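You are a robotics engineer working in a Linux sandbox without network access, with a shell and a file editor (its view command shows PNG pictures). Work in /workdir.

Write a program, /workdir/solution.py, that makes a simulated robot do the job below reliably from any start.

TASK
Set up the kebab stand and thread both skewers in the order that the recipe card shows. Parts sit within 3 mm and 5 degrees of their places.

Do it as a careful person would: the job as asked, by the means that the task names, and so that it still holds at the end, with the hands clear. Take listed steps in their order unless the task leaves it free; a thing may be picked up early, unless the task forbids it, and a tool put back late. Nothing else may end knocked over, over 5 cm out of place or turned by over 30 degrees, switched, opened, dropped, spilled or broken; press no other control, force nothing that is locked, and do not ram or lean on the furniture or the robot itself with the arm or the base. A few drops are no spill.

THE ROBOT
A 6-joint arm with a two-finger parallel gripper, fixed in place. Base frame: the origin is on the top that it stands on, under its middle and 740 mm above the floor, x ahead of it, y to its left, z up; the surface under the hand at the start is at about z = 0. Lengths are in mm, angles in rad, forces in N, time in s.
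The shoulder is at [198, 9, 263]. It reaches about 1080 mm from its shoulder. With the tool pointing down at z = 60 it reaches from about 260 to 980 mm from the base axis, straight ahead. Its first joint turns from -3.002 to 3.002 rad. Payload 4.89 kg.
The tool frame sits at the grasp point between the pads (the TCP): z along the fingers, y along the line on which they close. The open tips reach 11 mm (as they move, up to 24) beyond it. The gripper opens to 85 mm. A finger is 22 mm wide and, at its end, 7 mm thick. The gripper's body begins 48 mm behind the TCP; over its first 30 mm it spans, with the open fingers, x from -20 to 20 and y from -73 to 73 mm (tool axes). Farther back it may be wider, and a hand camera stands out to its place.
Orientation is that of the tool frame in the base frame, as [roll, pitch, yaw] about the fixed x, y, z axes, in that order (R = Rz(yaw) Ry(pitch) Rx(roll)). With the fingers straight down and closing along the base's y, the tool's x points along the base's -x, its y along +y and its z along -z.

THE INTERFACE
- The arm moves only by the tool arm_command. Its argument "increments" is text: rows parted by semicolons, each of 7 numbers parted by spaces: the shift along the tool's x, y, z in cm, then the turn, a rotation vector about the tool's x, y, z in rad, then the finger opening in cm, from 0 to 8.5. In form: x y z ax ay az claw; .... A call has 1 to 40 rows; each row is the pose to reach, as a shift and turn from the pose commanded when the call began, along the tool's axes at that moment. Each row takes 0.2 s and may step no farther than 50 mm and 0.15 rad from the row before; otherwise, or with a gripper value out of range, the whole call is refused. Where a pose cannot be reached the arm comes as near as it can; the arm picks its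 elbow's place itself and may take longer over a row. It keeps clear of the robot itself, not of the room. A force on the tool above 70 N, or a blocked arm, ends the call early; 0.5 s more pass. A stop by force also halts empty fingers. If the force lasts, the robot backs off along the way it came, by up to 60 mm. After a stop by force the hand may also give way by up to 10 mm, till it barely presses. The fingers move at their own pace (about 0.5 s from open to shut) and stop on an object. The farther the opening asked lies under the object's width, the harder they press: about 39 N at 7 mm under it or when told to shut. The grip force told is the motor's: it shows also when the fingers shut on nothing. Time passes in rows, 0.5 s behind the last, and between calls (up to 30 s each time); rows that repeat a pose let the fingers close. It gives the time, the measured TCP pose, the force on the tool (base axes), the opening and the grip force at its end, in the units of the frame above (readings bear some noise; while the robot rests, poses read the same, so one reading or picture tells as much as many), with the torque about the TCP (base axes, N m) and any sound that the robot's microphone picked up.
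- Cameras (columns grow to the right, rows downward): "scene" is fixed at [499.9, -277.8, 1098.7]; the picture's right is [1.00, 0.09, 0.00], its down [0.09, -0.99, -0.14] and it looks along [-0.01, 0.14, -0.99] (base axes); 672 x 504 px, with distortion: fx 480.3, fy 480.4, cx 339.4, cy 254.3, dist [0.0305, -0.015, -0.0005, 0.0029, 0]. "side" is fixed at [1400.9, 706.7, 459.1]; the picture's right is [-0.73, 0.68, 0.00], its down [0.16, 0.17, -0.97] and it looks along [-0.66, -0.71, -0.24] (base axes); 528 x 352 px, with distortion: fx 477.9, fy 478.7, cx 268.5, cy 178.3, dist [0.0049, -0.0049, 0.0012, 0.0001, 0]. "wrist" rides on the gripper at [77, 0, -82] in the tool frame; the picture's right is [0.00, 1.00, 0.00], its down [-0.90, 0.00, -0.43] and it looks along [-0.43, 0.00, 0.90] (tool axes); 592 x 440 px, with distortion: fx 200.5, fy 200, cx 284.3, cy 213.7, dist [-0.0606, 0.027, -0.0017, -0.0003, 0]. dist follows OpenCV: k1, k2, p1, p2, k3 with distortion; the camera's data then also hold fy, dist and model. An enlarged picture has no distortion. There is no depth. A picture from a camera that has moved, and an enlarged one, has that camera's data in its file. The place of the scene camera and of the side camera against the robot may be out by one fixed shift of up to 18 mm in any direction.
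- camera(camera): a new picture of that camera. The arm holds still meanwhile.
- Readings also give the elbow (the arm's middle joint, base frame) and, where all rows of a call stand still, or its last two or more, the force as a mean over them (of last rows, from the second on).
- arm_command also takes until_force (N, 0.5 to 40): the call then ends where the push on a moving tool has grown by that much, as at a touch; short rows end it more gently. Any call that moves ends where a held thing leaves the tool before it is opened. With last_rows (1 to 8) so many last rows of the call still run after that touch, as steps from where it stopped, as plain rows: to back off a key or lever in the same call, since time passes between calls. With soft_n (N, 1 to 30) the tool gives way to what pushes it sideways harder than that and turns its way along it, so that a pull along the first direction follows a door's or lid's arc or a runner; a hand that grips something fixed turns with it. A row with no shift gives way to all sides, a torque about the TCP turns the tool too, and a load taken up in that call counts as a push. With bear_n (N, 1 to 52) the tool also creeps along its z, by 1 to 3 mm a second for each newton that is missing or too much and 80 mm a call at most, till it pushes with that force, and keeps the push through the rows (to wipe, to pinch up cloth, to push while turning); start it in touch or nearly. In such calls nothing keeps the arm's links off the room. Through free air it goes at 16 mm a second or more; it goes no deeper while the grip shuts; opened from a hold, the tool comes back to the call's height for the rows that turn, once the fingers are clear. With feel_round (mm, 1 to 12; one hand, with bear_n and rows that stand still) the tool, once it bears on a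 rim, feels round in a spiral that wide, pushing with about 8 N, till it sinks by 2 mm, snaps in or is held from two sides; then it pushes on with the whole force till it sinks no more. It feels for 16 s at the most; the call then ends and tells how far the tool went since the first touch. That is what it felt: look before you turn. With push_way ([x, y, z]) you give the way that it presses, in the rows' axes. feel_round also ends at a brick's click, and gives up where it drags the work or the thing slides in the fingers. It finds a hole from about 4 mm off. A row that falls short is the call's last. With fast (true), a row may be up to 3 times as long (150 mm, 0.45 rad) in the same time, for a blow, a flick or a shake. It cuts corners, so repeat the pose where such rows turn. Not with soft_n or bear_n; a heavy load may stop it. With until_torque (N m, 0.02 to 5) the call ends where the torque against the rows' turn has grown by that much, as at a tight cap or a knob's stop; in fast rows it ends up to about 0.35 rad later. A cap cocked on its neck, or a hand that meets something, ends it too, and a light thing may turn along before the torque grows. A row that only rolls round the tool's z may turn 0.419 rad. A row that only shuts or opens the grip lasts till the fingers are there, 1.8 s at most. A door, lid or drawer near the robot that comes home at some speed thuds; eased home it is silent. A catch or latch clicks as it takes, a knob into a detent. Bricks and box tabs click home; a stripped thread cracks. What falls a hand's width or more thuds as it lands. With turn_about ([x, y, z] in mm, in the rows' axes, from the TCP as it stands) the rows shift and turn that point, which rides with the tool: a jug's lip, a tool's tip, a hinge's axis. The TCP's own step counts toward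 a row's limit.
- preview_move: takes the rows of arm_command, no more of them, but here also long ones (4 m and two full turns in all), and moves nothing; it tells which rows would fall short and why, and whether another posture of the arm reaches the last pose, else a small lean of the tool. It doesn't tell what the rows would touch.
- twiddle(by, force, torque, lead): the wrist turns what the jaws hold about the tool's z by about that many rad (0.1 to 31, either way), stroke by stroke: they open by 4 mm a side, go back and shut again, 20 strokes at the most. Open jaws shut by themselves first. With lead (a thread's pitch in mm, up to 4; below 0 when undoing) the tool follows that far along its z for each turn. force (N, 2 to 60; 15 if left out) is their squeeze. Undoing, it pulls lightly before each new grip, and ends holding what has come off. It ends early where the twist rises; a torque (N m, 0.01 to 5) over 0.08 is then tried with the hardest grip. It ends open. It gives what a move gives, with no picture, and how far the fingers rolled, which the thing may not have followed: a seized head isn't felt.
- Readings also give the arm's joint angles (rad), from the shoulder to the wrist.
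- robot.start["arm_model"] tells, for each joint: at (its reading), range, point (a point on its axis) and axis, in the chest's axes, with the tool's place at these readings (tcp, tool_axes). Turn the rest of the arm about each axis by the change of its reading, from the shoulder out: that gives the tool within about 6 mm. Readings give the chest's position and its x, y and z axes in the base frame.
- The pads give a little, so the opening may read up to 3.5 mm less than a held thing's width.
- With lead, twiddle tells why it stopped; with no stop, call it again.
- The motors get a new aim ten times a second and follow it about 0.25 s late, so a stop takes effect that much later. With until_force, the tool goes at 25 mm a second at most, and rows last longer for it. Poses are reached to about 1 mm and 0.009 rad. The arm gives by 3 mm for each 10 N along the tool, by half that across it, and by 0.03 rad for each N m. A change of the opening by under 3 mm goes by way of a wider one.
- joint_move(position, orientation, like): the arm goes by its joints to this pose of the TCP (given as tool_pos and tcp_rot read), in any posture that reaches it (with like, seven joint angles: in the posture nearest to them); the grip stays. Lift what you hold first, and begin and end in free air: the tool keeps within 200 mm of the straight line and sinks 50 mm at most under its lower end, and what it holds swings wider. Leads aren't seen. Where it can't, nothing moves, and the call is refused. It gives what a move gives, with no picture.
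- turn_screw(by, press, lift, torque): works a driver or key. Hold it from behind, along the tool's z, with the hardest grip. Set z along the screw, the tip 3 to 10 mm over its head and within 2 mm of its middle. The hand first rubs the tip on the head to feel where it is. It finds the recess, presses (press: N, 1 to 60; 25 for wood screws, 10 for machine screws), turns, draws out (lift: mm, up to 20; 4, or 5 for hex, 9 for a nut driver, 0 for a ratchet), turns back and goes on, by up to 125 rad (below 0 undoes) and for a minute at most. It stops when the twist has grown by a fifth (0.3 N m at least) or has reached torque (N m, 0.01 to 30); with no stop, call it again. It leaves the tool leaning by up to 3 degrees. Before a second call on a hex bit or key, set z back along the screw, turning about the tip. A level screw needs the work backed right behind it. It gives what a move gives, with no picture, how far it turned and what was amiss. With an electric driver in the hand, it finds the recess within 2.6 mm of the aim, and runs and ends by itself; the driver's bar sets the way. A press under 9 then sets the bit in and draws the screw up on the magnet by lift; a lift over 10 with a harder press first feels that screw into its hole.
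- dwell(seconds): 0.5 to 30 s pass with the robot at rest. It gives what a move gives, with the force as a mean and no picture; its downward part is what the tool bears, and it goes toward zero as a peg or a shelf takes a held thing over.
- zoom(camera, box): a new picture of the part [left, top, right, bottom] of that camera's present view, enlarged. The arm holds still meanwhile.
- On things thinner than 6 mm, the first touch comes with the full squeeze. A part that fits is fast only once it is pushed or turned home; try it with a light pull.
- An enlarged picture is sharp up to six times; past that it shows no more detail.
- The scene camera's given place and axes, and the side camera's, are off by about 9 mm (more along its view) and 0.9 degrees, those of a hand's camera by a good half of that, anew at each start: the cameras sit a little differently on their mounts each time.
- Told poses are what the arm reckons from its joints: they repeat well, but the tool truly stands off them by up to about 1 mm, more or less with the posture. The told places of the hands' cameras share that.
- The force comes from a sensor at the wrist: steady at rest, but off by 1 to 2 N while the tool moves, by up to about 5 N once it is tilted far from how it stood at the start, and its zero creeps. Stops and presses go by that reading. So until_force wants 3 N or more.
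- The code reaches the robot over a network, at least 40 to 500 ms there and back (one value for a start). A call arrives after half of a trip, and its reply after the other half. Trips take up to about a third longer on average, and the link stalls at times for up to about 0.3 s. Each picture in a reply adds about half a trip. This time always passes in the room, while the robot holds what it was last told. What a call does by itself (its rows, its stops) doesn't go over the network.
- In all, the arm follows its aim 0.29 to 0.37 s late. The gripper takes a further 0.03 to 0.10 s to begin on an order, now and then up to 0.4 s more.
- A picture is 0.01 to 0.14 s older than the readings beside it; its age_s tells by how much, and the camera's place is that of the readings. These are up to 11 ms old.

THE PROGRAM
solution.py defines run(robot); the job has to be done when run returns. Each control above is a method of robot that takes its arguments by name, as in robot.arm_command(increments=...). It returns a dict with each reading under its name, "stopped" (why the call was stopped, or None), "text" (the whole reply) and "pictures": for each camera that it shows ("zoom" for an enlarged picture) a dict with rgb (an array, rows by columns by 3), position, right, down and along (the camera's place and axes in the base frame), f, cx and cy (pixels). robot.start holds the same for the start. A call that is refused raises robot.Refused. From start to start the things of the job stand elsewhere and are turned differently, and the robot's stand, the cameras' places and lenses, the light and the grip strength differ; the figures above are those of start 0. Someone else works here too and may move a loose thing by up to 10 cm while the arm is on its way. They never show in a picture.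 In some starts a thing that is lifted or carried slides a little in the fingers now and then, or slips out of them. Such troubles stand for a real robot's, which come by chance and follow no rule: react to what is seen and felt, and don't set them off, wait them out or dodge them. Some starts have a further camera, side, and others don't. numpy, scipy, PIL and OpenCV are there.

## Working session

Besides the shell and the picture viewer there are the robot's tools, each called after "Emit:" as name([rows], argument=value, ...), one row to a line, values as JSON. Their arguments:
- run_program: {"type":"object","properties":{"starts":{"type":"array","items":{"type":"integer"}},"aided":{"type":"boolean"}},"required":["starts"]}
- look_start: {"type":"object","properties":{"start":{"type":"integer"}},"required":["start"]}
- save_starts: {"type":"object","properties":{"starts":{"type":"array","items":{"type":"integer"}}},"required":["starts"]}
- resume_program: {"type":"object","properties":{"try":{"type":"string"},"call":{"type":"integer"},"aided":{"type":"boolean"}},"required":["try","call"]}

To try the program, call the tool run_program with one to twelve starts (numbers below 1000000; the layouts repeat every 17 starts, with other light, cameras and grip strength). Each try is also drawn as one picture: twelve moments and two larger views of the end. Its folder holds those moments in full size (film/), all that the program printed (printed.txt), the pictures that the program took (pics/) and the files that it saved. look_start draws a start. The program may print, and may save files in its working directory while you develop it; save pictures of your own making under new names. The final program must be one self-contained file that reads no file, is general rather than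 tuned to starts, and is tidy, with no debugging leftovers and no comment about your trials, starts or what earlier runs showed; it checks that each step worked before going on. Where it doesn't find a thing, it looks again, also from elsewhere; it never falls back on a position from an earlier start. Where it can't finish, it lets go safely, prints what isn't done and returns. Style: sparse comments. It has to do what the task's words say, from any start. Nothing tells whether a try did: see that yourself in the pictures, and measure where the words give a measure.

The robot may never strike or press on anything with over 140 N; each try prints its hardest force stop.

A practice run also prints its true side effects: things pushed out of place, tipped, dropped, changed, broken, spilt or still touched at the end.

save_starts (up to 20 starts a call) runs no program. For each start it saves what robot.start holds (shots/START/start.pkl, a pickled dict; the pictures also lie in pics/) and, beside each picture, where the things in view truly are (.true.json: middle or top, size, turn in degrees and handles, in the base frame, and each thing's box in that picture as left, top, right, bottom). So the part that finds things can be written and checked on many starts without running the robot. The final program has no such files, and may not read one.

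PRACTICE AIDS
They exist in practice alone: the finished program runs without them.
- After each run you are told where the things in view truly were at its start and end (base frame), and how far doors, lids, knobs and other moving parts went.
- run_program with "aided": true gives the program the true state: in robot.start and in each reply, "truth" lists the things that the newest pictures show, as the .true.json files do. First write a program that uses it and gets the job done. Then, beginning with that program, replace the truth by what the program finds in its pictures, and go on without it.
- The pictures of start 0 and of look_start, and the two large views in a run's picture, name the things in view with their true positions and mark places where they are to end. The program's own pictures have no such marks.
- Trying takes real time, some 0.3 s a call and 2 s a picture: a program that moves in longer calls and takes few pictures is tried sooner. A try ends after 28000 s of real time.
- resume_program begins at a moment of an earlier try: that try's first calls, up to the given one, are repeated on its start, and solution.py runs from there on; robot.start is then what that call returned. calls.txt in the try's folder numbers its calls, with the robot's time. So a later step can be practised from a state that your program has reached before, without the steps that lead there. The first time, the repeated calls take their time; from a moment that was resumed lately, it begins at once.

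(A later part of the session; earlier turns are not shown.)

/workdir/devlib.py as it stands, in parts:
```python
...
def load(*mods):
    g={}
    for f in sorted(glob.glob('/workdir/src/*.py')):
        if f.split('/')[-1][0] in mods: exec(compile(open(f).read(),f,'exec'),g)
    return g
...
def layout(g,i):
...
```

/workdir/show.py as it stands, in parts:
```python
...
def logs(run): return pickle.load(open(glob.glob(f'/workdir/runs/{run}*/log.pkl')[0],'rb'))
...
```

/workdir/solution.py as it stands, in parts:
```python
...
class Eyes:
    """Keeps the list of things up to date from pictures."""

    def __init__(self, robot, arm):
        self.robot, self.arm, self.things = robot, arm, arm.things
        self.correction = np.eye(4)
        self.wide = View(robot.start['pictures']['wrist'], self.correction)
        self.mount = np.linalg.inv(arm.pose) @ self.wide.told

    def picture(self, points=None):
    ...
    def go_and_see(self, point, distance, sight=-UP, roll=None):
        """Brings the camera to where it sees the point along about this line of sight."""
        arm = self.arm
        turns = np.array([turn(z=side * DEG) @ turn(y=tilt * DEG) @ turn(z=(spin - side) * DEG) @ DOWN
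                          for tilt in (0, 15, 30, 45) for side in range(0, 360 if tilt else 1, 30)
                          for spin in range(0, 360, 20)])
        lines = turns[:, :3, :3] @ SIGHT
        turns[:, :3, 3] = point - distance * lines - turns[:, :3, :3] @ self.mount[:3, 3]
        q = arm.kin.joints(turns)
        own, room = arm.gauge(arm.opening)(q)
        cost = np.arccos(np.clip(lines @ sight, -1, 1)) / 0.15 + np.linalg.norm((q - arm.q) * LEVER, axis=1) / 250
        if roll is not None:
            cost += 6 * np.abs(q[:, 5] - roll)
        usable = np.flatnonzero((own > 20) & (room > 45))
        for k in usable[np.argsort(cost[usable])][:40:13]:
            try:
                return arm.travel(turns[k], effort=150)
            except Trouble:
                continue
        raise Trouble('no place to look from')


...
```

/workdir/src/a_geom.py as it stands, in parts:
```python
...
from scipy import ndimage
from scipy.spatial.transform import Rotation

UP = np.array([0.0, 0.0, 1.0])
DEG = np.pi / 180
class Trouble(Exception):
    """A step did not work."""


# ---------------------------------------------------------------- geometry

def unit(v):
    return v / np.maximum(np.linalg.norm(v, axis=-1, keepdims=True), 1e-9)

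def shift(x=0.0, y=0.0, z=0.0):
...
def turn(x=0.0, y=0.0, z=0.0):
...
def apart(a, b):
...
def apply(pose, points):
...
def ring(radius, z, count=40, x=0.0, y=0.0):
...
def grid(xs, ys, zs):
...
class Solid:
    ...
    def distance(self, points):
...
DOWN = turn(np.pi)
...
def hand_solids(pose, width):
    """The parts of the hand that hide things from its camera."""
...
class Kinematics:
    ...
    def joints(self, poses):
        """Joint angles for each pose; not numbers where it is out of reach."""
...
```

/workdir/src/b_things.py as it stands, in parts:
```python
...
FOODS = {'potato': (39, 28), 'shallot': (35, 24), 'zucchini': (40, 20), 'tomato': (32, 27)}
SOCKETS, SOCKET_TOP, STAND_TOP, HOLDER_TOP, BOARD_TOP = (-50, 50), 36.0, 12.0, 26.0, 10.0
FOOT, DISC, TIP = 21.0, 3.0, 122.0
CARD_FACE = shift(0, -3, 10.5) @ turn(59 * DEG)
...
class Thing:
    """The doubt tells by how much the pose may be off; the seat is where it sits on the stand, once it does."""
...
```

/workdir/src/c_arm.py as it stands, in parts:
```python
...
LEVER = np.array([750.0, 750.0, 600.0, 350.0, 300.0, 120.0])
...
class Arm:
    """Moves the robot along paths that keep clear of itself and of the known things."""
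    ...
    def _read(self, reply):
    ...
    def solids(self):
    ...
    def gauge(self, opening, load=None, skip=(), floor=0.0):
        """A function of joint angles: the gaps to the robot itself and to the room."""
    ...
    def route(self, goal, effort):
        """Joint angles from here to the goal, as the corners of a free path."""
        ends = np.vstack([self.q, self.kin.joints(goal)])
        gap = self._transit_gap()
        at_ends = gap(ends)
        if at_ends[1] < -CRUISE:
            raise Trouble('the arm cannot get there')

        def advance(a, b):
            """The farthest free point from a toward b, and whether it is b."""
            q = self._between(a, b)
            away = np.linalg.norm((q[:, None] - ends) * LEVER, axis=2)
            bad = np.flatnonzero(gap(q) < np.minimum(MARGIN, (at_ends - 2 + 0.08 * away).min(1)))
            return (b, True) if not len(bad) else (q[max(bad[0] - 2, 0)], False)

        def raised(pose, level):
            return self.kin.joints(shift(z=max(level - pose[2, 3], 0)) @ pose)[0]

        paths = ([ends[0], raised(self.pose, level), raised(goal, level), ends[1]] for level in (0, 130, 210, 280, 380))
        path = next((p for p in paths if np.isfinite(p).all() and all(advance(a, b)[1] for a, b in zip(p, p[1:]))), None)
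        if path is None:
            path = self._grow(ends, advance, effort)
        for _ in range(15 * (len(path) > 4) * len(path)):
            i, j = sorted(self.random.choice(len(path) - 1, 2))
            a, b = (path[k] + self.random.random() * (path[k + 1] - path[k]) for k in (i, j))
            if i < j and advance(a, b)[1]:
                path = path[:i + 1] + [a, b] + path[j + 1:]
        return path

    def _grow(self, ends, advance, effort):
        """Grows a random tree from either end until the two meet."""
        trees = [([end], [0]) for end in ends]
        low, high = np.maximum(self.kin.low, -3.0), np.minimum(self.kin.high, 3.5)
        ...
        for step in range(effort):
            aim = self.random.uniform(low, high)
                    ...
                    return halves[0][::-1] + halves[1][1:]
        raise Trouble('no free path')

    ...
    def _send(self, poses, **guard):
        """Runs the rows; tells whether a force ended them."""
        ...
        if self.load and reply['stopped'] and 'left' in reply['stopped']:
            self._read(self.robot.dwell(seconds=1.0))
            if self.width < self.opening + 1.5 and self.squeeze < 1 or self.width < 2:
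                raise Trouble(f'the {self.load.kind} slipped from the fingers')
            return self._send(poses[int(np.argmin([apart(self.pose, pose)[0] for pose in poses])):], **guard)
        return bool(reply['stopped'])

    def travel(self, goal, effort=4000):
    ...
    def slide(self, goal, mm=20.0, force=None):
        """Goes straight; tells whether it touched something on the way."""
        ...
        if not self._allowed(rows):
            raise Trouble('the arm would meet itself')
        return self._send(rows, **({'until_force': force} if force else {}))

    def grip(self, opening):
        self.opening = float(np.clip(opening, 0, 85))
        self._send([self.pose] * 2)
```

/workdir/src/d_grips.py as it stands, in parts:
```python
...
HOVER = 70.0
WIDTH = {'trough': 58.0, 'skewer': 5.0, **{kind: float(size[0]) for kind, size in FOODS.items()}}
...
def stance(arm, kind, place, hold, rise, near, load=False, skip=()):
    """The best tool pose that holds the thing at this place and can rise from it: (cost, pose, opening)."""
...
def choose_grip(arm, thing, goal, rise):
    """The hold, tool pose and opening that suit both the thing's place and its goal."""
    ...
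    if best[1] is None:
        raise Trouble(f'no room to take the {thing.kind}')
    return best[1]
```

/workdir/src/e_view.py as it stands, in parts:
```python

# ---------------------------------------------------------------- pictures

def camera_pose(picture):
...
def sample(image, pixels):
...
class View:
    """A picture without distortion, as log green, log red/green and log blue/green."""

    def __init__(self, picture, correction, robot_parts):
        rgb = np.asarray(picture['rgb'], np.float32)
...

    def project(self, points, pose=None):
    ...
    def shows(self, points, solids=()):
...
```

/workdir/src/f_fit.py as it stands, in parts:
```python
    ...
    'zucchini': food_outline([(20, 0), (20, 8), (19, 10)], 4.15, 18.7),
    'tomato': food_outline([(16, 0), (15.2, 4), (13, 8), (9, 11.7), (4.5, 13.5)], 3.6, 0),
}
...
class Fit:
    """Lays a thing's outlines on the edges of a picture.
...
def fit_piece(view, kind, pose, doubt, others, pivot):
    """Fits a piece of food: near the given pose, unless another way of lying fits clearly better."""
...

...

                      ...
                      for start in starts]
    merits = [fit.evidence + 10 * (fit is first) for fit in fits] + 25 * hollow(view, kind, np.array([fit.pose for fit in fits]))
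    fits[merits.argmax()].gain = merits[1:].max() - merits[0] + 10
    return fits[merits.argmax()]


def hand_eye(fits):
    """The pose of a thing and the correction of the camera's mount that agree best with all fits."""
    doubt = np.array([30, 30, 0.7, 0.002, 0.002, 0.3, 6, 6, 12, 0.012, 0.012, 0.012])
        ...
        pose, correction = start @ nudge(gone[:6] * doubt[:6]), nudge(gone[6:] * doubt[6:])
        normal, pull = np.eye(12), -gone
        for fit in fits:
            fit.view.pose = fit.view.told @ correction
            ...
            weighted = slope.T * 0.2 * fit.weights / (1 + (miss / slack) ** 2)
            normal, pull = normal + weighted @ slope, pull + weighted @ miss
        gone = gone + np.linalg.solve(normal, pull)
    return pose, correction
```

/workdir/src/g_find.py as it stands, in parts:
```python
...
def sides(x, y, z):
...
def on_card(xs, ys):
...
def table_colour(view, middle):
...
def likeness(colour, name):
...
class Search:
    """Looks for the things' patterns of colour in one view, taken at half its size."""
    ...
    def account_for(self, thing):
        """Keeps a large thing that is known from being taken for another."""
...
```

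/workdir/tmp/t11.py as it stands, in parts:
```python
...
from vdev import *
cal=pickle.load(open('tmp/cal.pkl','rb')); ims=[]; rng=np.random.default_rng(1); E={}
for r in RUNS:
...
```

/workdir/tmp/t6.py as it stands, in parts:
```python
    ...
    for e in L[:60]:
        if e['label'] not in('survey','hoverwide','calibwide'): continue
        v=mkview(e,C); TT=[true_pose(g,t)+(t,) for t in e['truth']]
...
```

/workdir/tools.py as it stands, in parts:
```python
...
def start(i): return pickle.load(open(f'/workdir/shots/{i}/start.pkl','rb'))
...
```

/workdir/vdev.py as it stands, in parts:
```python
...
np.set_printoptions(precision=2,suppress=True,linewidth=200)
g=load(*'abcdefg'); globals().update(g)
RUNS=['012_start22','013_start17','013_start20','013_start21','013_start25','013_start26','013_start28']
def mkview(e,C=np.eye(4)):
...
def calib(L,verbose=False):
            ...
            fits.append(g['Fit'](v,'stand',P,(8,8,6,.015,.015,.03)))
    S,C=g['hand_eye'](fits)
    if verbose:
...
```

```bash
cd /workdir && python - <<'EOF'
def sub(f,a,b):
    s=open(f).read(); assert a in s,(f,a); open(f,'w').write(s.replace(a,b))
sub('src/f_fit.py',"    fits[merits.argmax()].gain = merits[1:].max() - merits[0] + 10\n","")
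sub('src/f_fit.py',"fit.evidence + 10 * (fit is first)","fit.evidence + 18 * (fit is first)")
sub('src/f_fit.py',"[(16, 0), (15.2, 4), (13, 8), (9, 11.7), (4.5, 13.5)]","[(15.75, 0), (15, 4), (12.8, 8), (8.8, 11.6), (4.5, 13.3)]")
EOF
cat > src/h_eyes.py <<'EOF'


# ---------------------------------------------------------------- looking

SIGHT = unit(np.array([-0.2, 0.0, 1.0]))
COUNT = {kind: 2 if kind in LEVEL else 1 for kind in PATTERNS}
SURE, GOOD = 30.0, 0.45
EXTENT = {
    'stand': grid((-100, 100), (-50, 50), (0, STAND_TOP)), 'trough': grid((-90, 90), (-29, 29), (0, 17)),
    'holder': grid((-75, 75), (-25, 25), (HOLDER_TOP,)), 'board': grid((-140, 140), (-85, 85), (0,)),
    'card': on_card((-210, 210), (0, 297)), 'skewer': grid((-13, 13), (-13, 13), (0, 60)),
    **{kind: grid((-16, 16), (-16, 16), (-10, 10)) for kind in FOODS},
}


def resting(across, turned=0.002):
    """The doubt of a thing that rests on something level."""
    return across, across, 0.4, 0.003, 0.003, turned


class Eyes:
    """Keeps the list of things up to date from pictures."""

    def __init__(self, robot, arm):
        self.robot, self.arm, self.things = robot, arm, arm.things
        self.correction, self.doubts, self.tables = np.eye(4), {'scene': 35.0, 'wrist': 8.0}, {}
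        self.wide = View(robot.start['pictures']['wrist'], self.correction, [])
        self.mount = np.linalg.inv(arm.pose) @ self.wide.told
        scene = camera_pose(robot.start['pictures']['scene'])
        self.middle = scene[:3, 3] - scene[:3, 2] * scene[2, 3] / scene[2, 2]

    def loose(self, kind):
        things = [thing for thing in self.things if thing.kind == kind and thing.seat is None and thing is not self.arm.load]
        return sorted(things, key=lambda thing: thing.doubt)

    @property
    def stand(self):
        return self.loose('stand')[0]

    def picture(self, camera='wrist'):
        correction = self.correction if camera == 'wrist' else np.eye(4)
        return View(self.robot.camera(camera=camera)['pictures'][camera], correction, self.arm.solids())

    def close_up(self, thing, margin):
        """The part of the hand camera's view that holds this thing."""
        points = apply(thing.pose, EXTENT[thing.kind])[:, None] + margin * grid((-1, 1), (-1, 1), (0,))
        pixels = self.wide.project(points.reshape(-1, 3), self.arm.pose @ self.mount @ self.correction)
        low, high = np.clip([pixels.min(0), pixels.max(0)], 0, self.wide.size)
        half = np.clip(((high - low + 8) / self.wide.size).max(), 1 / 6, 1) * self.wide.size / 2
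        middle = np.clip((low + high) / 2, half, self.wide.size - half)
        box = [int(round(value)) for value in np.r_[middle - half, middle + half]]
        picture = self.robot.zoom(camera='wrist', box=box)['pictures']['zoom']
        return View(picture, self.correction, hand_solids(self.arm.pose, self.arm.width))

    def in_front(self, thing):
        return [solid for other in self.things if other is not thing and other.kind in WIDTH for solid in other.solids()]

    def go_and_see(self, point, distance, sight=-UP, roll=None):
        """Brings the camera to where it sees the point along about this line of sight."""
        arm = self.arm
        turns = np.array([turn(z=side * DEG) @ turn(y=tilt * DEG) @ turn(z=(spin - side) * DEG) @ DOWN
                          for tilt in (0, 15, 30, 45) for side in range(0, 360 if tilt else 1, 30)
                          for spin in range(0, 360, 20)])
        lines = turns[:, :3, :3] @ SIGHT
        turns[:, :3, 3] = point - distance * lines - turns[:, :3, :3] @ self.mount[:3, 3]
        q = arm.kin.joints(turns)
        own, room = arm.gauge(arm.opening, arm.load and (arm.load.kind, arm.hold))(q)
        cost = np.arccos(np.clip(lines @ sight, -1, 1)) / 0.15 + np.linalg.norm((q - arm.q) * LEVER, axis=1) / 250
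        if roll is not None:
            cost += 6 * np.abs(q[:, 5] - roll)
        usable = np.flatnonzero((own > 20) & (room > 45))
        for k in usable[np.argsort(cost[usable])][:40:13]:
            try:
                return arm.travel(turns[k], effort=150)
            except NoWay:
                continue
        raise NoWay('no place to look from')

    def level(self, place):
        """The height of what a piece at this place lies on."""
        return BOARD_TOP * any(board.solids()[0].distance(place * [1, 1, 0] + UP) < 0 for board in self.loose('board'))

    def _sightings(self, search, kind, camera):
        view, eye = search.view, search.eye
        for score, pose in search.find(kind, 2200 if camera == 'scene' else 900):
            if kind in FOODS:
                pose[:3, 3] += (eye - pose[:3, 3]) * self.level(pose[:3, 3]) / (eye[2] - pose[2, 3])
            elif kind != 'skewer' and camera == 'wrist' and score > 0.55:
                step = PATTERNS[kind][0]
                fit = Fit(view, kind, pose, (step, step, 1, 0.01, 0.003, 0.06))
                score, pose = min(score + 0.1, fit.score + 0.25, 1), fit.pose
            yield score, Thing(kind, pose, self.doubts[camera] + 0.012 * np.linalg.norm(pose[:3, 3] - eye) + 60 * (1 - score))

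    def note(self, view, camera='wrist', keep=None):
        """Adds what a whole view shows to the list of things, and strikes out what has gone."""
        taken = [thing for thing in self.things if thing.seat is not None or thing is self.arm.load]
        view.in_the_way += [solid for thing in taken for solid in thing.solids()]
        if camera not in self.tables:
            self.tables[camera] = table_colour(view, self.middle)
        search = Search(view, self.tables[camera])
        for kind in PATTERNS:
            unseen = self.loose(kind)
            for score, new in list(self._sightings(search, kind, camera))[:1 if COUNT[kind] == 1 else None]:
                old = min(unseen, key=lambda thing: apart(thing.pose, new.pose)[0], default=None)
                same = old is not None and apart(old.pose, new.pose)[0] < old.doubt + new.doubt
                if same:
                    unseen.remove(old)
                if score < 0.65:
                    continue
                if not same and (old is None or COUNT[kind] > 1):
                    self.things.append(new)
                elif new.doubt < (old.doubt if same else SURE):
                    old.pose, old.doubt = new.pose, new.doubt
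            for thing in unseen * (camera == 'wrist' and kind in LEVEL):
                around = thing.place + ring(25 + thing.doubt, 0, 8)
                sight = thing.place - search.eye
                if thing is not keep and -600 < sight[2] < -np.hypot(*sight[:2]) and view.shows(around, self.in_front(thing)).all():
                    self.things.remove(thing)
            if kind not in LEVEL and self.loose(kind) and self.loose(kind)[0].doubt < SURE + self.doubts[camera]:
                search.account_for(self.loose(kind)[0])

    def search(self, wanted, stops):
        """Looks from one place after another until so many things of each kind are known."""
        places = [self.middle, *(self.middle + ring(300, 0, 6)[[0, 2, 4, 1, 3, 5]])]
        followed = []
        for _ in range(stops):
            lacking = [kind for kind, count in wanted.items() if sum(thing.doubt < SURE for thing in self.loose(kind)) < count]
            hints = [thing for kind in lacking for thing in self.loose(kind) if thing.doubt >= SURE and thing not in followed]
            if not lacking or not hints + places:
                break
            followed += hints[:1]
            try:
                self.go_and_see(hints[0].place * [1, 1, 0] if hints else places.pop(0), 450)
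                self.note(self.picture())
            except NoWay:
                continue

    def find(self, kind):
        if not any(thing.doubt < SURE for thing in self.loose(kind)):
            self.search({kind: 1}, 2)
            self.note(self.picture('scene'), 'scene')
            self.search({kind: 1}, 10)
        if not self.loose(kind):
            raise Trouble(f'no {kind} is to be seen')
        return self.loose(kind)[0]

    def survey(self):
        arm = self.arm
        self.note(View(self.robot.start['pictures']['scene'], np.eye(4), arm.solids()), 'scene')
        self.middle = np.median([thing.place * [1, 1, 0] for thing in self.things] or [self.middle], 0)
        arm.slide(shift(z=max(380 - arm.pose[2, 3], 1)) @ arm.pose, 35)
        for roll in (-1.5, 0.3):
            self.go_and_see(self.middle, 480, roll=roll)
            self.note(self.picture())
        self.find('card')
        self.calibrate()
        self.search(COUNT, 6)

    def calibrate(self):
        """Finds how the hand camera truly sits, from views of the stand from all sides."""
        fits, views = [], []
        for k in range(10):
            stand = self.find('stand')
            sight = unit(np.array([0.5 * np.cos(2.4 * k), 0.5 * np.sin(2.4 * k), -1]))
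            self.go_and_see(stand.place, (330, 260)[k % 2], sight, (2.3, 0.8, -0.8, -2.3)[k % 4])
            fit = Fit(self.close_up(stand, 20), 'stand', stand.pose, (10, 10, 6, 0.015, 0.015, 0.04), self.in_front(stand))
            if k % 2 == 0 or fit.score < 0.6:
                views.append(self.picture())
                self.note(views[-1])
            fits += [fit] * int(fit.score > 0.6)
            if len(fits) >= 4:
                pose, correction, miss = hand_eye(fits[-4:])
                if miss < 1.2:
                    break
        else:
            raise Trouble('the hand camera could not be gauged on the stand')
        self.correction, self.doubts['wrist'], stand.pose, stand.doubt = correction, 0.0, pose, 1.0
        for view in views:
            view.pose = view.told @ correction
            self.note(view)

    def read_card(self):
        """The kinds of food in the order of the steps that show them."""
        for side in (0, 0.5, -0.5):
            card = self.find('card')
            face = card.pose @ CARD_FACE
            self.go_and_see(apply(face, [(0, 140, 0)])[0], 420, unit(side * face[:3, 0] - face[:3, 2] - 0.7 * UP))
            view = self.close_up(card, 25)
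            fit = Fit(view, 'card', card.pose, (12, 12, 1, 0.01, 0.002, 0.05))
            badge = np.arange(-12, 13)
            badges = [apply(fit.pose, on_card(badge - 76 + 133.3 * (k % 3), badge + 257 - 86.7 * (k // 3))) for k in range(9)]
            colours = sample(view.colour, view.project(np.array(badges))) - self.tables['wrist']
            amounts = np.array([likeness(colours, kind).sum(1) for kind in FOODS])
            kinds, steps = linear_sum_assignment(amounts, maximize=True)
            if fit.score > GOOD and amounts[kinds, steps].min() > 35:
                card.pose, card.doubt = fit.pose, 4.0
                return [list(FOODS)[k] for k in np.argsort(steps)]
            self.note(self.picture())
        raise Trouble('the card could not be read')

    def inspect(self, thing, across):
        """Measures a loose thing from close by; tells whether it is there."""
        view, others = self.close_up(thing, 10 + 2 * across), self.in_front(thing)
        if thing.kind in FOODS:
            fit = fit_piece(view, thing.kind, thing.pose, resting(across), others, shift(*thing.place))
        else:
            fit = Fit(view, thing.kind, thing.pose, resting(across, across / 100), others)
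        if fit.score > GOOD:
            thing.pose, thing.doubt = fit.pose @ turn(np.pi * (fit.pose[2, 2] < 0)), 2.0
        return fit.score > GOOD

    def inspect_load(self):
        """Measures how the held thing sits in the fingers; tells whether it is there."""
        arm, thing = self.arm, self.arm.load
        view, pivot = self.close_up(thing, 12), arm.pose.copy()
        if thing.kind in FOODS:
            pivot[:3, 3] = thing.place
            fit = fit_piece(view, thing.kind, thing.pose, (3, 0.7, 3, 0.03, 0.04, 0.03), (), pivot)
        else:
            fits = [Fit(view, thing.kind, thing.pose, np.array([1.5, 0.3, 1.5, 0.004, 0.02, 0.004]) * times, (), pivot)
                    for times in (1, 4)]
            fit = fits[int(fits[1].score > fits[0].score + 0.1)]
        if fit.score > GOOD:
            arm.hold, thing.pose = np.linalg.inv(arm.pose) @ fit.pose, fit.pose
        return fit.score > GOOD

    def inspect_stand(self, across=1.5):
        """Measures the stand anew; tells whether it is there."""
        stand = self.stand
        fit = Fit(self.close_up(stand, 5 + 2 * across), 'stand', stand.pose, resting(across, across / 150), self.in_front(stand))
        if fit.score > GOOD:
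            stand.pose, stand.doubt = fit.pose, 1.0
            for thing in self.things:
                if thing.seat is not None:
                    thing.pose = stand.pose @ thing.seat
        return fit.score > GOOD

    def regain_stand(self):
        for _ in range(3):
            self.go_and_see(self.stand.place, 380)
            self.note(self.picture())
            if self.inspect_stand(5):
                return
        raise Trouble('the stand is not to be seen')

    def sits(self, thing):
        """Tells whether the thing is in its seat, if need be by looking from both sides."""
        for side in (0, 1, -1):
            if side:
                self.go_and_see(thing.place, 300, self.stand.pose[:3, :3] @ unit(np.array([0, side, -1.0])))
            others = [solid for other in self.things if other.kind in WIDTH and other is not thing
                      and other.place[2] > thing.place[2] for solid in other.solids()]
            fit = Fit(self.close_up(thing, 12), thing.kind, thing.pose, (1.5, 1.5, 1.5, 0.02, 0.02, 0.01), others)
            far, turned = apart(fit.pose, thing.pose)
            if fit.score > GOOD and far < 3.5 and turned < 6 * DEG:
                return True
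        return False
EOF
cat > src/i_job.py <<'EOF'


# ---------------------------------------------------------------- the job

SHUT = {'trough': 48.0, 'skewer': 0.0}
GENTLE = 4.0


class Seat:
    """A place on the stand, with the heights over it where a thing enters and where it is let go."""

    def __init__(self, kind, x, z):
        self.kind, self.pose = kind, shift(x, 0, z)
        if kind in FOODS:
            self.entry, self.release = SOCKET_TOP + TIP + FOODS[kind][1] / 2 - z, max(SOCKET_TOP + TIP - 50 - z, 0.0)
        else:
            self.entry, self.release = SOCKET_TOP - STAND_TOP if kind == 'trough' else FOOT, 0.0
        self.rise = self.entry - self.release + 12


def seats(order):
    places = [Seat('trough', 0, STAND_TOP)] + [Seat('skewer', x, SOCKET_TOP) for x in SOCKETS]
    level = SOCKET_TOP + DISC
    for kind in order:
        places += [Seat(kind, x, level + FOODS[kind][1] / 2) for x in SOCKETS]
        level += FOODS[kind][1]
    return places


class Job:
    def __init__(self, robot):
        self.arm = Arm(robot, [])
        self.eyes = Eyes(robot, self.arm)
        self.open = seats(FOODS)
        self.origin = None

    def do(self):
        self.eyes.survey()
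        self.open = seats(self.eyes.read_card())
        while self.open:
            self.fill(self.open[0])
            self.open.pop(0)

    def fill(self, seat):
        for attempt in range(8):
            try:
                if not self.arm.load:
                    self.take(seat)
                return self.put(seat, attempt)
            except Trouble as trouble:
                print(f'{seat.kind}: {trouble}')
                self.recover(set_down=attempt % 3 == 2 or isinstance(trouble, NoWay))
        raise Trouble(f'gave up on the {seat.kind}')

    def goal(self, seat):
        return self.eyes.stand.pose @ seat.pose @ shift(z=seat.release)

    def rise(self, height):
        self.arm.slide(shift(z=height) @ self.arm.pose)

    def take(self, seat):
        arm, eyes = self.arm, self.eyes
        thing = eyes.find(seat.kind)
        for look in range(4):
            hold, pose, opening = choose_grip(arm, thing, self.goal(seat), seat.rise)
            far, turned = apart(arm.pose, shift(z=HOVER) @ pose)
            if look and far < 30 and turned < 0.5:
                break
            arm.opening = opening
            arm.travel(shift(z=HOVER) @ pose)
            eyes.note(eyes.picture(), keep=thing)
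            if not eyes.inspect(thing, min(2 + thing.doubt / 3, 10)):
                arm.things.remove(thing)
                raise Trouble('it is not where it was')
        arm.opening = opening
        arm.slide(shift(z=HOVER - 20) @ pose)
        touched, before = arm.slide(pose, 8, force=8), thing.pose
        if touched or not eyes.inspect(thing, 1.5) or apart(thing.pose, before)[0] > 4:
            arm.slide(shift(z=HOVER) @ pose)
            raise Trouble('it is not between the fingers')
        self.origin = thing.pose
        if thing.kind in FOODS:
            arm.pinch(WIDTH[thing.kind], GENTLE)
        else:
            arm.grip(SHUT[thing.kind])
        if abs(arm.width - WIDTH[thing.kind] + 1) > 4.5 or arm.squeeze < GENTLE:
            arm.grip(opening)
            arm.slide(shift(z=HOVER) @ pose)
            raise Trouble('the fingers did not get it')
        arm.load, arm.hold = thing, np.linalg.inv(arm.pose) @ thing.pose
        arm.hold[1, 3] -= (arm.hold @ np.linalg.inv(hold))[1, 3]
        self.rise(50)

    def put(self, seat, attempt):
        arm, eyes, thing = self.arm, self.eyes, self.arm.load
        for look in range(4):
            _, end, opening = stance(arm, thing.kind, self.goal(seat), arm.hold, seat.rise, arm.q, load=True)
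            if end is None:
                raise NoWay('no room to set it in this grip')
            far, turned = apart(arm.pose, shift(z=seat.rise) @ end)
            if look and far < 6 and turned < 0.2:
                break
            arm.travel(shift(z=seat.rise) @ end)
            if not eyes.inspect_load():
                raise Trouble('it does not show in the fingers')
            if not eyes.inspect_stand():
                eyes.regain_stand()
        arm.slide(shift(z=seat.rise - 8) @ end)
        arm.slide(shift(z=-3 * (seat.release == 0)) @ end, 5, force=5)
        if arm.pose[2, 3] - end[2, 3] > max(5, (seat.rise - 40) * (thing.kind in FOODS)):
            arm.slide(shift(z=seat.rise) @ end, 8)
            eyes.regain_stand()
            raise Trouble('it did not go on')
        arm.load = None
        arm.grip(opening)
        thing.pose, thing.seat = eyes.stand.pose @ seat.pose, seat.pose
        self.rise(max(HOVER, seat.rise + 13))
        if not eyes.sits(thing):
            arm.things.remove(thing)
            raise Trouble('it does not sit in its place')

    def recover(self, set_down):
        """Gets the hand free; what it still holds may stay in it for another try."""
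        arm = self.arm
        if arm.load and not arm.holding():
            arm.things.remove(arm.load)
            arm.load = None
        if arm.load and set_down:
            self.set_down()

    def set_down(self):
        arm, thing = self.arm, self.arm.load
        places = [self.origin]
        if thing.kind in FOODS:
            spots = self.eyes.middle + grid(np.arange(-200, 201, 25), np.arange(-200, 201, 25), (0,))
            room = np.min([solid.distance(spots) for other in arm.things if other is not thing for solid in other.solids()], 0)
            cost = np.linalg.norm(spots - self.eyes.middle, axis=1) / 8 - np.minimum(room, 80)
            places = [shift(*spot[:2], FOODS[thing.kind][1] / 2) for spot in spots[np.argsort(cost)[:12]]] + places
        for place in places:
            _, end, opening = stance(arm, thing.kind, place, arm.hold, 40, arm.q, load=True)
            if end is not None:
                break
        else:
            place, end, opening = self.origin, self.origin @ np.linalg.inv(arm.hold), WIDTH[thing.kind] + 12
        arm.travel(shift(z=40) @ end)
        arm.slide(shift(z=-4) @ end, 5, force=4)
        arm.load = None
        arm.grip(opening)
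        thing.pose, thing.doubt = place, 6.0
        self.rise(HOVER)

    def finish(self):
        if self.arm.load:
            self.recover(set_down=True)
        self.rise(max(260 - self.arm.pose[2, 3], 1))


def run(robot):
    job = Job(robot)
    for step in (job.do, job.finish):
        try:
            step()
        except (Trouble, robot.Refused) as trouble:
            print(trouble)
    if job.open:
        print('Not done:', ', '.join(seat.kind for seat in job.open))
EOF
python - <<'EOF'
def sub(f,a,b,n=1):
    s=open(f).read(); assert a in s,(f,a); open(f,'w').write(s.replace(a,b))
sub('/workdir/src/a_geom.py','''    """A step did not work."""
''','''    """A step did not work."""


class NoWay(Trouble):
    """The arm cannot get where it should."""
''')
sub('/workdir/src/a_geom.py','from scipy.spatial','from scipy.optimize import linear_sum_assignment\nfrom scipy.spatial')
for m in ("the arm cannot get there","no free path","the arm would meet itself"):
    sub('/workdir/src/c_arm.py',f"Trouble('{m}')",f"NoWay('{m}')")
sub('/workdir/src/d_grips.py',"raise Trouble(f'no room to take the {thing.kind}')","raise NoWay('no room to take it')")
sub('/workdir/src/c_arm.py','''            self._read(self.robot.dwell(seconds=1.0))
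            if self.width < self.opening + 1.5 and self.squeeze < 1 or self.width < 2:
                raise Trouble(f'the {self.load.kind} slipped from the fingers')
''','''            if not self.holding():
                raise Trouble('it slipped from the fingers')
''')
sub('/workdir/src/c_arm.py','''        self._send([self.pose] * 2)
''','''        self._send([self.pose] * 2)

    def pinch(self, width, force):
        """Shuts the fingers little by little until they press with this force."""
        for opening in np.arange(width - 3, width - 9, -0.8):
            self.grip(opening)
            if self.squeeze >= force:
                return

    def holding(self):
        self._read(self.robot.dwell(seconds=1.0))
        return self.squeeze > 1 and self.width > 2
''')
sub('/workdir/src/e_view.py','robot_parts','in_the_way')
sub('/workdir/src/f_fit.py','''        normal, pull = np.eye(12), -gone
''','''        normal, pull, worst = np.eye(12), -gone, 0.0
''')
sub('/workdir/src/f_fit.py','''normal + weighted @ slope, pull + weighted @ miss
''','''normal + weighted @ slope, pull + weighted @ miss
            worst = max(worst, np.average(np.abs(miss), weights=fit.weights))
''')
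sub('/workdir/src/f_fit.py',"    return pose, correction\n","    return pose, correction, worst\n")
sub('/workdir/src/f_fit.py','''"""The pose of a thing and the correction of the camera's mount that agree best with all fits."""''','''"""The thing's pose and the correction of the camera's mount that suit all fits, and the worst miss in pixels."""''')
sub('/workdir/vdev.py',"S,C=g['hand_eye'](fits)","S,C,_=g['hand_eye'](fits)")
sub('/workdir/vdev.py',"load(*'abcdefg')","load(*'abcdefghi')")
EOF
cat > tmp/t13.py <<'EOF'
# offline: note() on logged wide views
import sys; sys.path.insert(0,'/workdir')
from vdev import *
from tools import start
from devlib import layout
cal=pickle.load(open('tmp/cal.pkl','rb'))
class R: pass
for r in RUNS:
    L=logs(r); S,C=cal[r]; i=int(r.split('start')[1]); rob=R(); rob.start=start(i); arm=Arm(rob,[]); eyes=Eyes(rob,arm); T=layout(g,i)
    def rep(tag):
        out=[]
        for t in sorted(arm.things,key=lambda t:list(PATTERNS).index(t.kind)):
            d=min([np.linalg.norm(o.place-t.place) for o in T if o.kind==t.kind],default=999)
            out.append('%s %d/%d%s'%(t.kind[:2],d,t.doubt,'*' if d>t.doubt+3 else ''))
        print(i,tag,len(out),' '.join(out),'%.1fs'%(time.time()-t0))
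    t0=time.time()
    eyes.note(View(rob.start['pictures']['scene'],np.eye(4),arm.solids()),'scene'); rep('scene')
    eyes.middle=np.median([t.place*[1,1,0] for t in arm.things],0)
    for e in L:
        if e['label'] in('survey','calibwide'):
            t0=time.time(); arm.pose,arm.q,arm.width=e['pose'],e['q'],e['width']
            v=mkview(e,C if e['label']!='survey' else np.eye(4)); v.in_the_way=arm.solids(); eyes.doubts['wrist']=8*(e['label']=='survey'); eyes.note(v); rep(e['label'][:5])
EOF
python tmp/t13.py
```

```text
22 scene 15 bo 999/52* ca 6/63 st 7/51 ho 10/51 tr 10/51 sk 9/51 sk 8/51 po 8/51 po 7/52 sh 4/52 sh 4/52 zu 5/51 zu 6/52 to 5/51 to 3/53 1.4s
22 surve 15 bo 999/14* ca 4/29 st 3/13 ho 10/51 tr 6/24 sk 4/15 po 4/14 po 2/13 po 153/30* sh 13/26 sh 6/14 zu 10/13 zu 5/14 to 3/13 to 7/14 0.9s
22 surve 15 bo 999/14* ca 8/13 st 3/13 ho 10/51 tr 6/24 sk 4/15 po 9/14 po 7/13 po 152/30* sh 7/14 sh 7/14 zu 10/13 zu 5/14 to 11/13 to 7/14 0.8s
22 calib 16 bo 999/14* ca 8/13 st 3/3 ho 10/51 tr 6/24 sk 4/15 sk 3/11 po 9/14 po 2/4 po 152/30* sh 7/14 sh 7/14 zu 10/13 zu 5/14 to 4/4 to 7/14 0.7s
22 calib 17 bo 999/13* ca 8/13 st 3/3 ho 10/51 tr 6/24 sk 4/15 sk 3/11 po 11/9 po 2/4 po 152/30* sh 7/14 sh 4/6 zu 16/4* zu 5/14 zu 17/23 to 4/4 to 5/7 0.7s
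17 scene 13 bo 14/48 ho 27/49 tr 29/48 sk 27/49 sk 27/49 po 21/47 po 22/48 sh 23/47 sh 19/48 zu 23/48 zu 18/49 to 20/48 to 22/47 1.2s
17 surve 14 bo 2/14 st 4/14 ho 6/14 tr 5/13 sk 8/14 sk 7/15 po 5/14 po 3/13 sh 7/13 sh 7/14 zu 2/13 zu 2/15 to 11/21 to 5/13 0.9s
17 surve 15 bo 2/14 ca 4/20 st 4/14 ho 6/14 tr 5/13 sk 8/14 sk 4/15 po 5/14 po 2/13 sh 7/13 sh 11/14 zu 2/13 zu 9/14 to 9/14 to 5/13 0.8s
17 calib 15 bo 2/14 ca 4/20 st 2/4 ho 6/14 tr 5/13 sk 8/14 sk 2/4 po 7/7 po 2/4 sh 5/6 sh 11/14 zu 3/4 zu 9/14 to 9/14 to 0/5 0.7s
17 calib 15 bo 2/14 ca 4/20 st 2/4 ho 6/14 tr 2/9 sk 8/14 sk 2/4 po 7/7 po 2/4 sh 5/6 sh 11/14 zu 4/4 zu 9/14 to 9/14 to 0/5 0.7s
17 surve 14 bo 2/14 ca 4/20 st 2/4 ho 6/14 tr 255/22* sk 2/4 po 121/13* po 171/13* sh 5/6 sh 11/14 zu 4/4 zu 9/14 to 9/14 to 0/5 0.8s
17 surve 13 bo 2/14 ca 4/20 st 2/4 ho 6/14 tr 255/22* po 121/13* po 177/13* sh 5/6 sh 11/14 zu 4/4 zu 9/14 to 9/14 to 0/5 0.7s
17 surve 13 bo 2/14 ca 4/20 st 2/4 ho 6/14 tr 255/22* po 121/13* po 177/13* sh 5/6 sh 11/14 zu 4/4 zu 9/14 to 9/14 to 0/5 0.8s
17 surve 13 bo 2/14 ca 4/20 st 2/4 ho 6/14 tr 255/22* po 121/13* po 177/13* sh 5/6 sh 11/14 zu 4/4 zu 9/14 to 9/14 to 0/5 0.7s
17 surve 13 bo 2/14 ca 4/20 st 2/4 ho 6/14 tr 255/22* po 121/13* po 177/13* sh 5/6 sh 11/14 zu 4/4 zu 9/14 to 9/14 to 0/5 0.8s
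17 surve 13 bo 2/14 ca 4/20 st 2/4 ho 6/14 tr 255/22* po 121/13* po 177/13* sh 5/6 sh 11/14 zu 4/4 zu 9/14 to 9/14 to 0/5 0.7s
17 surve 12 bo 2/14 ca 4/20 st 2/4 ho 6/14 tr 255/22* po 177/13* sh 11/14 sh 387/13* zu 4/4 zu 1/14 to 9/14 to 0/5 0.8s
17 surve 12 bo 2/14 ca 4/20 st 2/4 ho 6/14 tr 255/22* po 177/13* sh 11/14 sh 370/13* zu 4/4 zu 1/14 to 9/14 to 0/5 0.7s
17 surve 12 bo 2/14 ca 4/20 st 2/4 ho 6/14 tr 255/22* po 177/13* sh 11/14 sh 370/13* zu 4/4 zu 1/14 to 9/14 to 0/5 0.7s
17 surve 12 bo 7/13 ca 5/14 st 2/4 ho 6/14 tr 255/22* po 177/13* sh 10/14 sh 370/13* zu 4/4 zu 1/14 to 10/14 to 0/5 0.7s
17 surve 12 bo 7/13 ca 5/14 st 2/4 ho 6/14 tr 255/22* po 177/13* sh 10/14 sh 370/13* zu 4/4 zu 2/14 to 10/14 to 0/5 0.7s
17 surve 12 bo 7/13 ca 5/14 st 2/4 ho 6/14 tr 255/22* po 177/13* sh 10/14 sh 370/13* zu 4/4 zu 2/14 to 10/14 to 0/5 0.7s
17 surve 12 bo 7/13 ca 5/14 st 2/4 ho 6/14 tr 255/22* po 177/13* sh 10/14 sh 370/13* zu 4/4 zu 2/14 to 10/14 to 0/5 0.8s
17 surve 12 bo 7/13 ca 5/14 st 2/4 ho 6/14 tr 255/22* po 177/13* sh 10/14 sh 370/13* zu 4/4 zu 2/14 to 10/14 to 0/5 0.7s
17 surve 12 bo 7/13 ca 5/14 st 2/4 ho 6/14 tr 255/22* po 177/13* sh 10/14 sh 370/13* zu 4/4 zu 2/14 to 10/14 to 0/5 0.8s
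17 surve 12 bo 7/13 ca 5/14 st 2/4 ho 6/14 tr 255/22* po 177/13* sh 10/14 sh 370/13* zu 4/4 zu 2/14 to 10/14 to 0/5 0.7s
17 surve 12 bo 7/13 ca 5/14 st 2/4 ho 6/14 tr 255/22* po 177/13* sh 10/14 sh 370/13* zu 4/4 zu 2/14 to 10/14 to 0/5 0.8s
17 surve 12 bo 7/13 ca 5/14 st 2/4 ho 6/14 tr 255/22* po 177/13* sh 10/14 sh 371/13* zu 4/4 zu 2/14 to 10/14 to 0/5 0.7s
17 surve 12 bo 7/13 ca 5/14 st 2/4 ho 6/14 tr 255/22* po 177/13* sh 10/14 sh 371/13* zu 4/4 zu 3/14 to 10/14 to 0/5 0.7s
17 surve 12 bo 7/13 ca 5/14 st 2/4 ho 6/14 tr 255/22* po 177/13* sh 10/14 sh 371/13* zu 4/4 zu 3/14 to 11/14 to 0/5 0.7s
17 surve 12 bo 7/13 ca 5/14 st 2/4 ho 6/14 tr 255/22* po 177/13* sh 10/14 sh 371/13* zu 4/4 zu 3/14 to 11/14 to 0/5 0.7s
17 surve 12 bo 7/13 ca 5/14 st 2/4 ho 6/14 tr 255/22* po 177/13* sh 10/14 sh 371/13* zu 4/4 zu 3/14 to 11/14 to 0/5 0.7s
17 surve 12 bo 7/13 ca 5/14 st 2/4 ho 6/14 tr 255/22* po 177/13* sh 10/14 sh 371/13* zu 4/4 zu 3/14 to 11/14 to 0/5 0.7s
17 surve 12 bo 7/13 ca 5/14 st 2/4 ho 6/14 tr 255/22* po 177/13* sh 10/14 sh 371/13* zu 4/4 zu 3/14 to 11/14 to 0/5 0.7s
17 surve 12 bo 7/13 ca 5/14 st 2/4 ho 6/14 tr 255/22* po 177/13* sh 10/14 sh 371/13* zu 4/4 zu 3/14 to 11/14 to 275/13* 0.7s
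17 surve 12 bo 7/13 ca 5/14 st 2/4 ho 6/14 tr 255/22* po 177/13* sh 10/14 sh 371/13* zu 4/4 zu 3/14 to 11/14 to 254/13* 0.7s
17 surve 12 bo 7/13 ca 5/14 st 2/4 ho 6/14 tr 255/22* po 177/13* sh 10/14 sh 371/13* zu 4/4 zu 3/14 to 11/14 to 254/13* 0.7s
17 surve 12 bo 7/13 ca 5/14 st 2/4 ho 6/14 tr 255/22* po 177/13* sh 10/14 sh 371/13* zu 4/4 zu 3/14 to 11/14 to 254/13* 0.7s
17 surve 12 bo 7/13 ca 5/14 st 2/4 ho 6/14 tr 255/22* po 177/13* sh 10/14 sh 371/13* zu 4/4 zu 3/14 to 11/14 to 254/13* 0.8s
17 surve 12 bo 7/13 ca 5/14 st 2/4 ho 6/14 tr 255/22* po 177/13* sh 10/14 sh 371/13* zu 4/4 zu 3/14 to 11/14 to 255/13* 0.7s
20 scene 15 bo 8/48 ca 11/54 st 10/47 ho 5/47 tr 8/47 sk 5/47 sk 5/47 po 8/47 po 12/47 sh 6/47 sh 8/47 zu 6/47 zu 11/48 to 18/48 to 12/49 1.0s
20 surve 14 bo 3/14 ca 11/54 st 2/13 ho 1/15 tr 1/17 sk 3/15 sk 3/15 po 4/13 po 8/14 sh 3/13 sh 1/13 zu 4/15 to 12/14 to 4/15 0.9s
20 surve 15 bo 6/14 ca 6/26 st 2/13 ho 1/15 tr 1/17 sk 3/15 sk 3/15 po 6/13 po 7/14 sh 3/13 sh 1/13 zu 5/15 zu 3/14 to 11/14 to 8/15 0.8s
20 calib 15 bo 6/14 ca 6/26 st 2/4 ho 1/15 tr 7/10 sk 3/15 sk 3/14 po 1/4 po 7/14 sh 6/4 sh 1/4 zu 5/15 zu 3/14 to 11/14 to 8/15 0.7s
20 calib 14 bo 6/14 ca 6/26 st 2/4 ho 1/15 tr 2/8 sk 3/15 sk 0/4 po 2/4 po 7/14 sh 0/3 sh 1/4 zu 5/15 to 11/14 to 1/7 0.7s
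21 scene 14 bo 6/47 ca 16/54 st 6/47 ho 8/47 sk 7/47 sk 7/47 po 10/47 po 4/46 sh 2/46 sh 8/48 zu 8/47 zu 3/46 to 4/47 to 2/46 0.8s
21 surve 15 bo 2/14 ca 16/54 st 11/22 ho 11/18 tr 5/13 sk 14/15 sk 13/14 po 11/14 po 4/13 sh 3/13 sh 7/14 zu 6/14 zu 5/13 to 4/13 to 6/13 1.0s
21 surve 15 bo 9/14 ca 4/30 st 3/16 ho 11/18 tr 5/13 sk 5/15 sk 13/14 po 13/14 po 4/13 sh 6/13 sh 7/14 zu 11/14 zu 6/13 to 4/13 to 2/13 0.8s
21 calib 15 bo 9/14 ca 4/30 st 1/4 ho 3/9 tr 2/8 sk 2/14 sk 13/14 po 13/14 po 1/5 sh 7/7 sh 7/14 zu 11/14 zu 1/5 to 1/6 to 1/4 0.8s
21 calib 15 bo 9/14 ca 1/18 st 1/4 ho 3/9 tr 2/8 sk 1/3 sk 1/3 po 13/14 po 1/5 sh 7/7 sh 7/14 zu 11/14 zu 2/4 to 1/6 to 2/3 0.6s
21 surve 11 bo 9/14 ca 1/18 st 1/4 ho 3/9 tr 2/8 sh 359/14* sh 249/13* zu 11/14 zu 62/13* to 1/6 to 2/3 0.8s
21 surve 11 bo 9/14 ca 1/18 st 1/4 ho 3/9 tr 2/8 sh 359/14* sh 249/13* zu 11/14 zu 62/13* to 1/6 to 2/3 0.7s
21 surve 12 bo 9/14 ca 1/18 st 1/4 ho 3/9 tr 2/8 po 235/22* sh 186/13* zu 11/14 zu 62/13* zu 273/14* to 1/6 to 2/3 0.8s
21 surve 10 bo 9/14 ca 1/18 st 1/4 ho 3/9 tr 275/27* po 242/18* sh 186/13* zu 273/14* to 1/6 to 2/3 0.8s
21 surve 10 bo 9/14 ca 1/18 st 1/4 ho 3/9 tr 275/27* po 242/18* sh 182/13* zu 273/14* to 1/6 to 2/3 0.8s
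21 surve 11 bo 9/14 ca 1/18 st 1/4 ho 3/9 tr 275/27* po 242/18* sh 189/13* zu 273/14* zu 296/14* to 1/6 to 2/3 0.8s
21 surve 11 bo 9/14 ca 1/18 st 1/4 ho 3/9 tr 275/27* po 231/17* sh 189/13* zu 273/14* zu 283/14* to 1/6 to 2/3 0.8s
21 surve 11 bo 9/14 ca 1/18 st 1/4 ho 3/9 tr 275/27* po 231/17* sh 183/13* zu 273/14* zu 283/14* to 1/6 to 2/3 0.8s
25 scene 11 bo 23/52 tr 29/57 po 24/53 po 26/51 po 537/69* po 548/71* sh 26/52 sh 27/51 zu 29/52 zu 24/53 to 25/52 1.4s
25 surve 16 bo 7/14 st 4/14 ho 4/23 tr 5/13 sk 4/14 sk 7/27 po 11/15 po 13/14 po 537/69* po 548/71* sh 9/14 sh 12/13 zu 29/52 zu 10/14 to 4/13 to 4/13 1.0s
25 surve 17 bo 6/13 ca 6/21 st 4/14 ho 4/23 tr 5/13 sk 4/14 sk 7/27 po 7/14 po 10/14 po 537/69* po 548/71* sh 9/14 sh 11/13 zu 6/14 zu 7/14 to 7/13 to 4/13 0.8s
25 calib 19 bo 6/8 ca 6/21 st 1/3 ho 4/23 tr 5/13 sk 4/14 sk 7/27 po 7/14 po 10/14 po 537/69* po 548/71* po 16/7* sh 9/14 sh 19/11* zu 6/14 zu 7/14 zu 18/18 to 2/4 to 1/4 0.7s
25 calib 19 bo 6/8 ca 6/21 st 2/3 ho 4/23 tr 5/13 sk 4/14 sk 7/27 po 7/14 po 10/14 po 537/69* po 548/71* po 16/7* sh 9/14 sh 19/11* zu 6/14 zu 7/14 zu 18/18 to 1/4 to 1/3 0.7s
25 surve 19 bo 6/8 ca 6/21 st 2/3 ho 4/23 tr 273/16* sk 5/14 sk 7/27 po 7/14 po 10/14 po 537/69* po 548/71* po 16/7* sh 9/14 sh 19/11* zu 6/14 zu 7/14 zu 18/18 to 1/4 to 1/3 0.8s
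25 surve 19 bo 6/8 ca 6/16 st 2/3 ho 4/23 tr 273/16* sk 5/14 sk 7/27 po 7/14 po 10/14 po 537/69* po 548/71* po 16/7* sh 9/14 sh 19/11* zu 6/14 zu 7/14 zu 18/18 to 1/4 to 1/3 0.7s
26 scene 14 bo 37/48 st 30/47 ho 26/48 tr 33/48 sk 27/48 sk 26/48 po 31/47 po 44/49 sh 31/47 sh 41/49 zu 35/48 zu 44/49 to 41/49 to 29/47 1.4s
26 surve 15 bo 9/14 st 9/14 ho 26/48 tr 7/14 sk 9/14 sk 26/48 po 9/14 po 11/14 po 403/28* sh 10/14 sh 10/14 zu 6/13 zu 44/49 to 15/14 to 7/13 0.9s
26 surve 16 bo 9/14 ca 11/18 st 9/14 ho 26/48 tr 7/13 sk 9/14 sk 11/21 po 7/13 po 11/14 po 403/28* sh 9/13 sh 10/14 zu 6/13 zu 14/15 to 15/14 to 9/13 0.8s
26 calib 17 bo 4/7 ca 11/18 st 2/4 ho 2/8 tr 2/5 sk 1/6 sk 11/21 po 2/4 po 32/14* po 403/28* sh 3/3 sh 34/13* zu 3/10 zu 14/15 zu 28/16* to 15/14 to 2/4 0.7s
26 calib 17 bo 4/7 ca 11/18 st 2/3 ho 2/8 tr 0/4 sk 1/6 sk 11/21 po 0/3 po 32/14* po 403/28* sh 3/3 sh 34/13* zu 2/5 zu 14/15 zu 28/16* to 15/14 to 2/4 0.7s
28 scene 15 bo 6/48 ca 6/49 st 13/48 ho 16/50 tr 18/49 sk 17/50 sk 14/49 po 16/48 po 15/47 sh 13/47 sh 14/47 zu 14/48 zu 14/48 to 12/48 to 15/47 1.1s
28 surve 15 bo 9/20 ca 6/49 st 2/13 ho 12/26 tr 7/14 sk 9/15 sk 8/15 po 4/13 po 13/15 sh 14/14 sh 8/14 zu 19/15* zu 8/14 to 4/13 to 4/13 0.9s
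28 surve 15 bo 2/14 ca 9/14 st 6/13 ho 12/26 tr 12/13 sk 15/14 sk 8/15 po 4/13 po 13/15 sh 14/14 sh 5/14 zu 19/15* zu 8/14 to 4/13 to 3/13 0.8s
28 calib 15 bo 2/14 ca 9/14 st 2/3 ho 1/23 tr 1/4 sk 0/6 sk 8/15 po 0/3 po 13/15 sh 14/14 sh 1/5 zu 19/15* zu 8/14 to 2/3 to 2/3 0.7s
28 calib 16 bo 2/14 ca 9/14 st 2/3 ho 1/23 tr 1/4 sk 0/6 sk 8/15 po 0/3 po 13/15 po 13/23 sh 3/5 sh 1/5 zu 19/15* zu 3/9 to 2/3 to 2/3 0.7s
28 surve 12 bo 2/14 ca 9/14 st 2/3 ho 1/23 tr 1/4 po 221/13* sh 68/14* sh 197/13* zu 19/15* zu 3/9 to 2/3 to 2/3 0.8s
28 surve 12 bo 2/14 ca 9/14 st 2/3 ho 1/23 tr 1/4 po 221/13* sh 68/14* sh 196/13* zu 19/15* zu 3/9 to 2/3 to 2/3 0.7s
28 surve 9 bo 2/14 ca 9/14 st 2/3 ho 1/23 tr 1/4 zu 317/13* zu 193/13* to 2/3 to 2/3 0.8s
28 surve 9 bo 2/14 ca 9/14 st 2/3 ho 1/23 tr 1/4 zu 317/13* zu 193/13* to 2/3 to 2/3 0.6s
28 surve 11 bo 2/14 ca 9/14 st 2/3 ho 1/23 tr 1/4 zu 317/13* zu 193/13* zu 198/14* zu 328/17* to 2/3 to 2/3 0.7s
28 surve 11 bo 2/14 ca 9/14 st 2/3 ho 1/23 tr 1/4 zu 317/13* zu 193/13* zu 198/14* zu 328/15* to 2/3 to 2/3 0.6s
28 surve 11 bo 2/14 ca 9/14 st 2/3 ho 1/23 tr 1/4 zu 317/13* zu 193/13* zu 198/14* zu 328/15* to 2/3 to 2/3 0.8s
28 surve 11 bo 2/14 ca 9/14 st 2/3 ho 1/23 tr 1/4 zu 317/13* zu 193/13* zu 198/14* zu 325/14* to 2/3 to 2/3 0.6s
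28 surve 11 bo 2/14 ca 9/14 st 2/3 ho 1/23 tr 1/4 zu 320/13* zu 199/13* zu 198/14* zu 325/14* to 2/3 to 144/13* 0.7s
28 surve 11 bo 2/14 ca 9/14 st 2/3 ho 1/23 tr 1/4 zu 320/13* zu 210/13* zu 198/14* zu 325/14* to 2/3 to 144/13* 0.6s
28 surve 11 bo 2/14 ca 9/14 st 2/3 ho 1/23 tr 1/4 zu 320/13* zu 210/13* zu 198/14* zu 325/14* to 2/3 to 144/13* 0.7s
28 surve 11 bo 2/14 ca 9/14 st 2/3 ho 1/23 tr 1/4 zu 320/13* zu 210/13* zu 198/14* zu 325/14* to 2/3 to 144/13* 0.7s
28 surve 11 bo 2/14 ca 9/14 st 2/3 ho 1/23 tr 1/4 zu 320/13* zu 210/13* zu 198/14* zu 325/14* to 2/3 to 144/13* 0.7s
28 surve 11 bo 2/14 ca 9/14 st 2/3 ho 1/23 tr 1/4 zu 320/13* zu 210/13* zu 198/14* zu 325/14* to 2/3 to 144/13* 0.7s
28 surve 11 bo 2/14 ca 9/14 st 2/3 ho 1/23 tr 1/4 zu 320/13* zu 210/13* zu 198/14* zu 325/14* to 2/3 to 144/13* 0.7s
28 surve 11 bo 2/14 ca 9/14 st 2/3 ho 1/23 tr 1/4 zu 320/13* zu 210/13* zu 198/14* zu 325/14* to 2/3 to 151/13* 0.7s
28 surve 11 bo 2/14 ca 9/14 st 2/3 ho 1/23 tr 1/4 zu 320/13* zu 210/13* zu 198/14* zu 325/14* to 2/3 to 151/13* 0.7s
28 surve 11 bo 2/14 ca 9/14 st 2/3 ho 1/23 tr 1/4 zu 320/13* zu 210/13* zu 198/14* zu 325/14* to 2/3 to 151/13* 0.7s
28 surve 11 bo 2/14 ca 9/14 st 2/3 ho 1/23 tr 1/4 zu 320/13* zu 210/13* zu 198/14* zu 325/14* to 2/3 to 151/13* 0.8s
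28 surve 11 bo 2/14 ca 9/14 st 2/3 ho 1/23 tr 1/4 zu 320/13* zu 210/13* zu 198/14* zu 325/14* to 2/3 to 151/13* 0.9s
```

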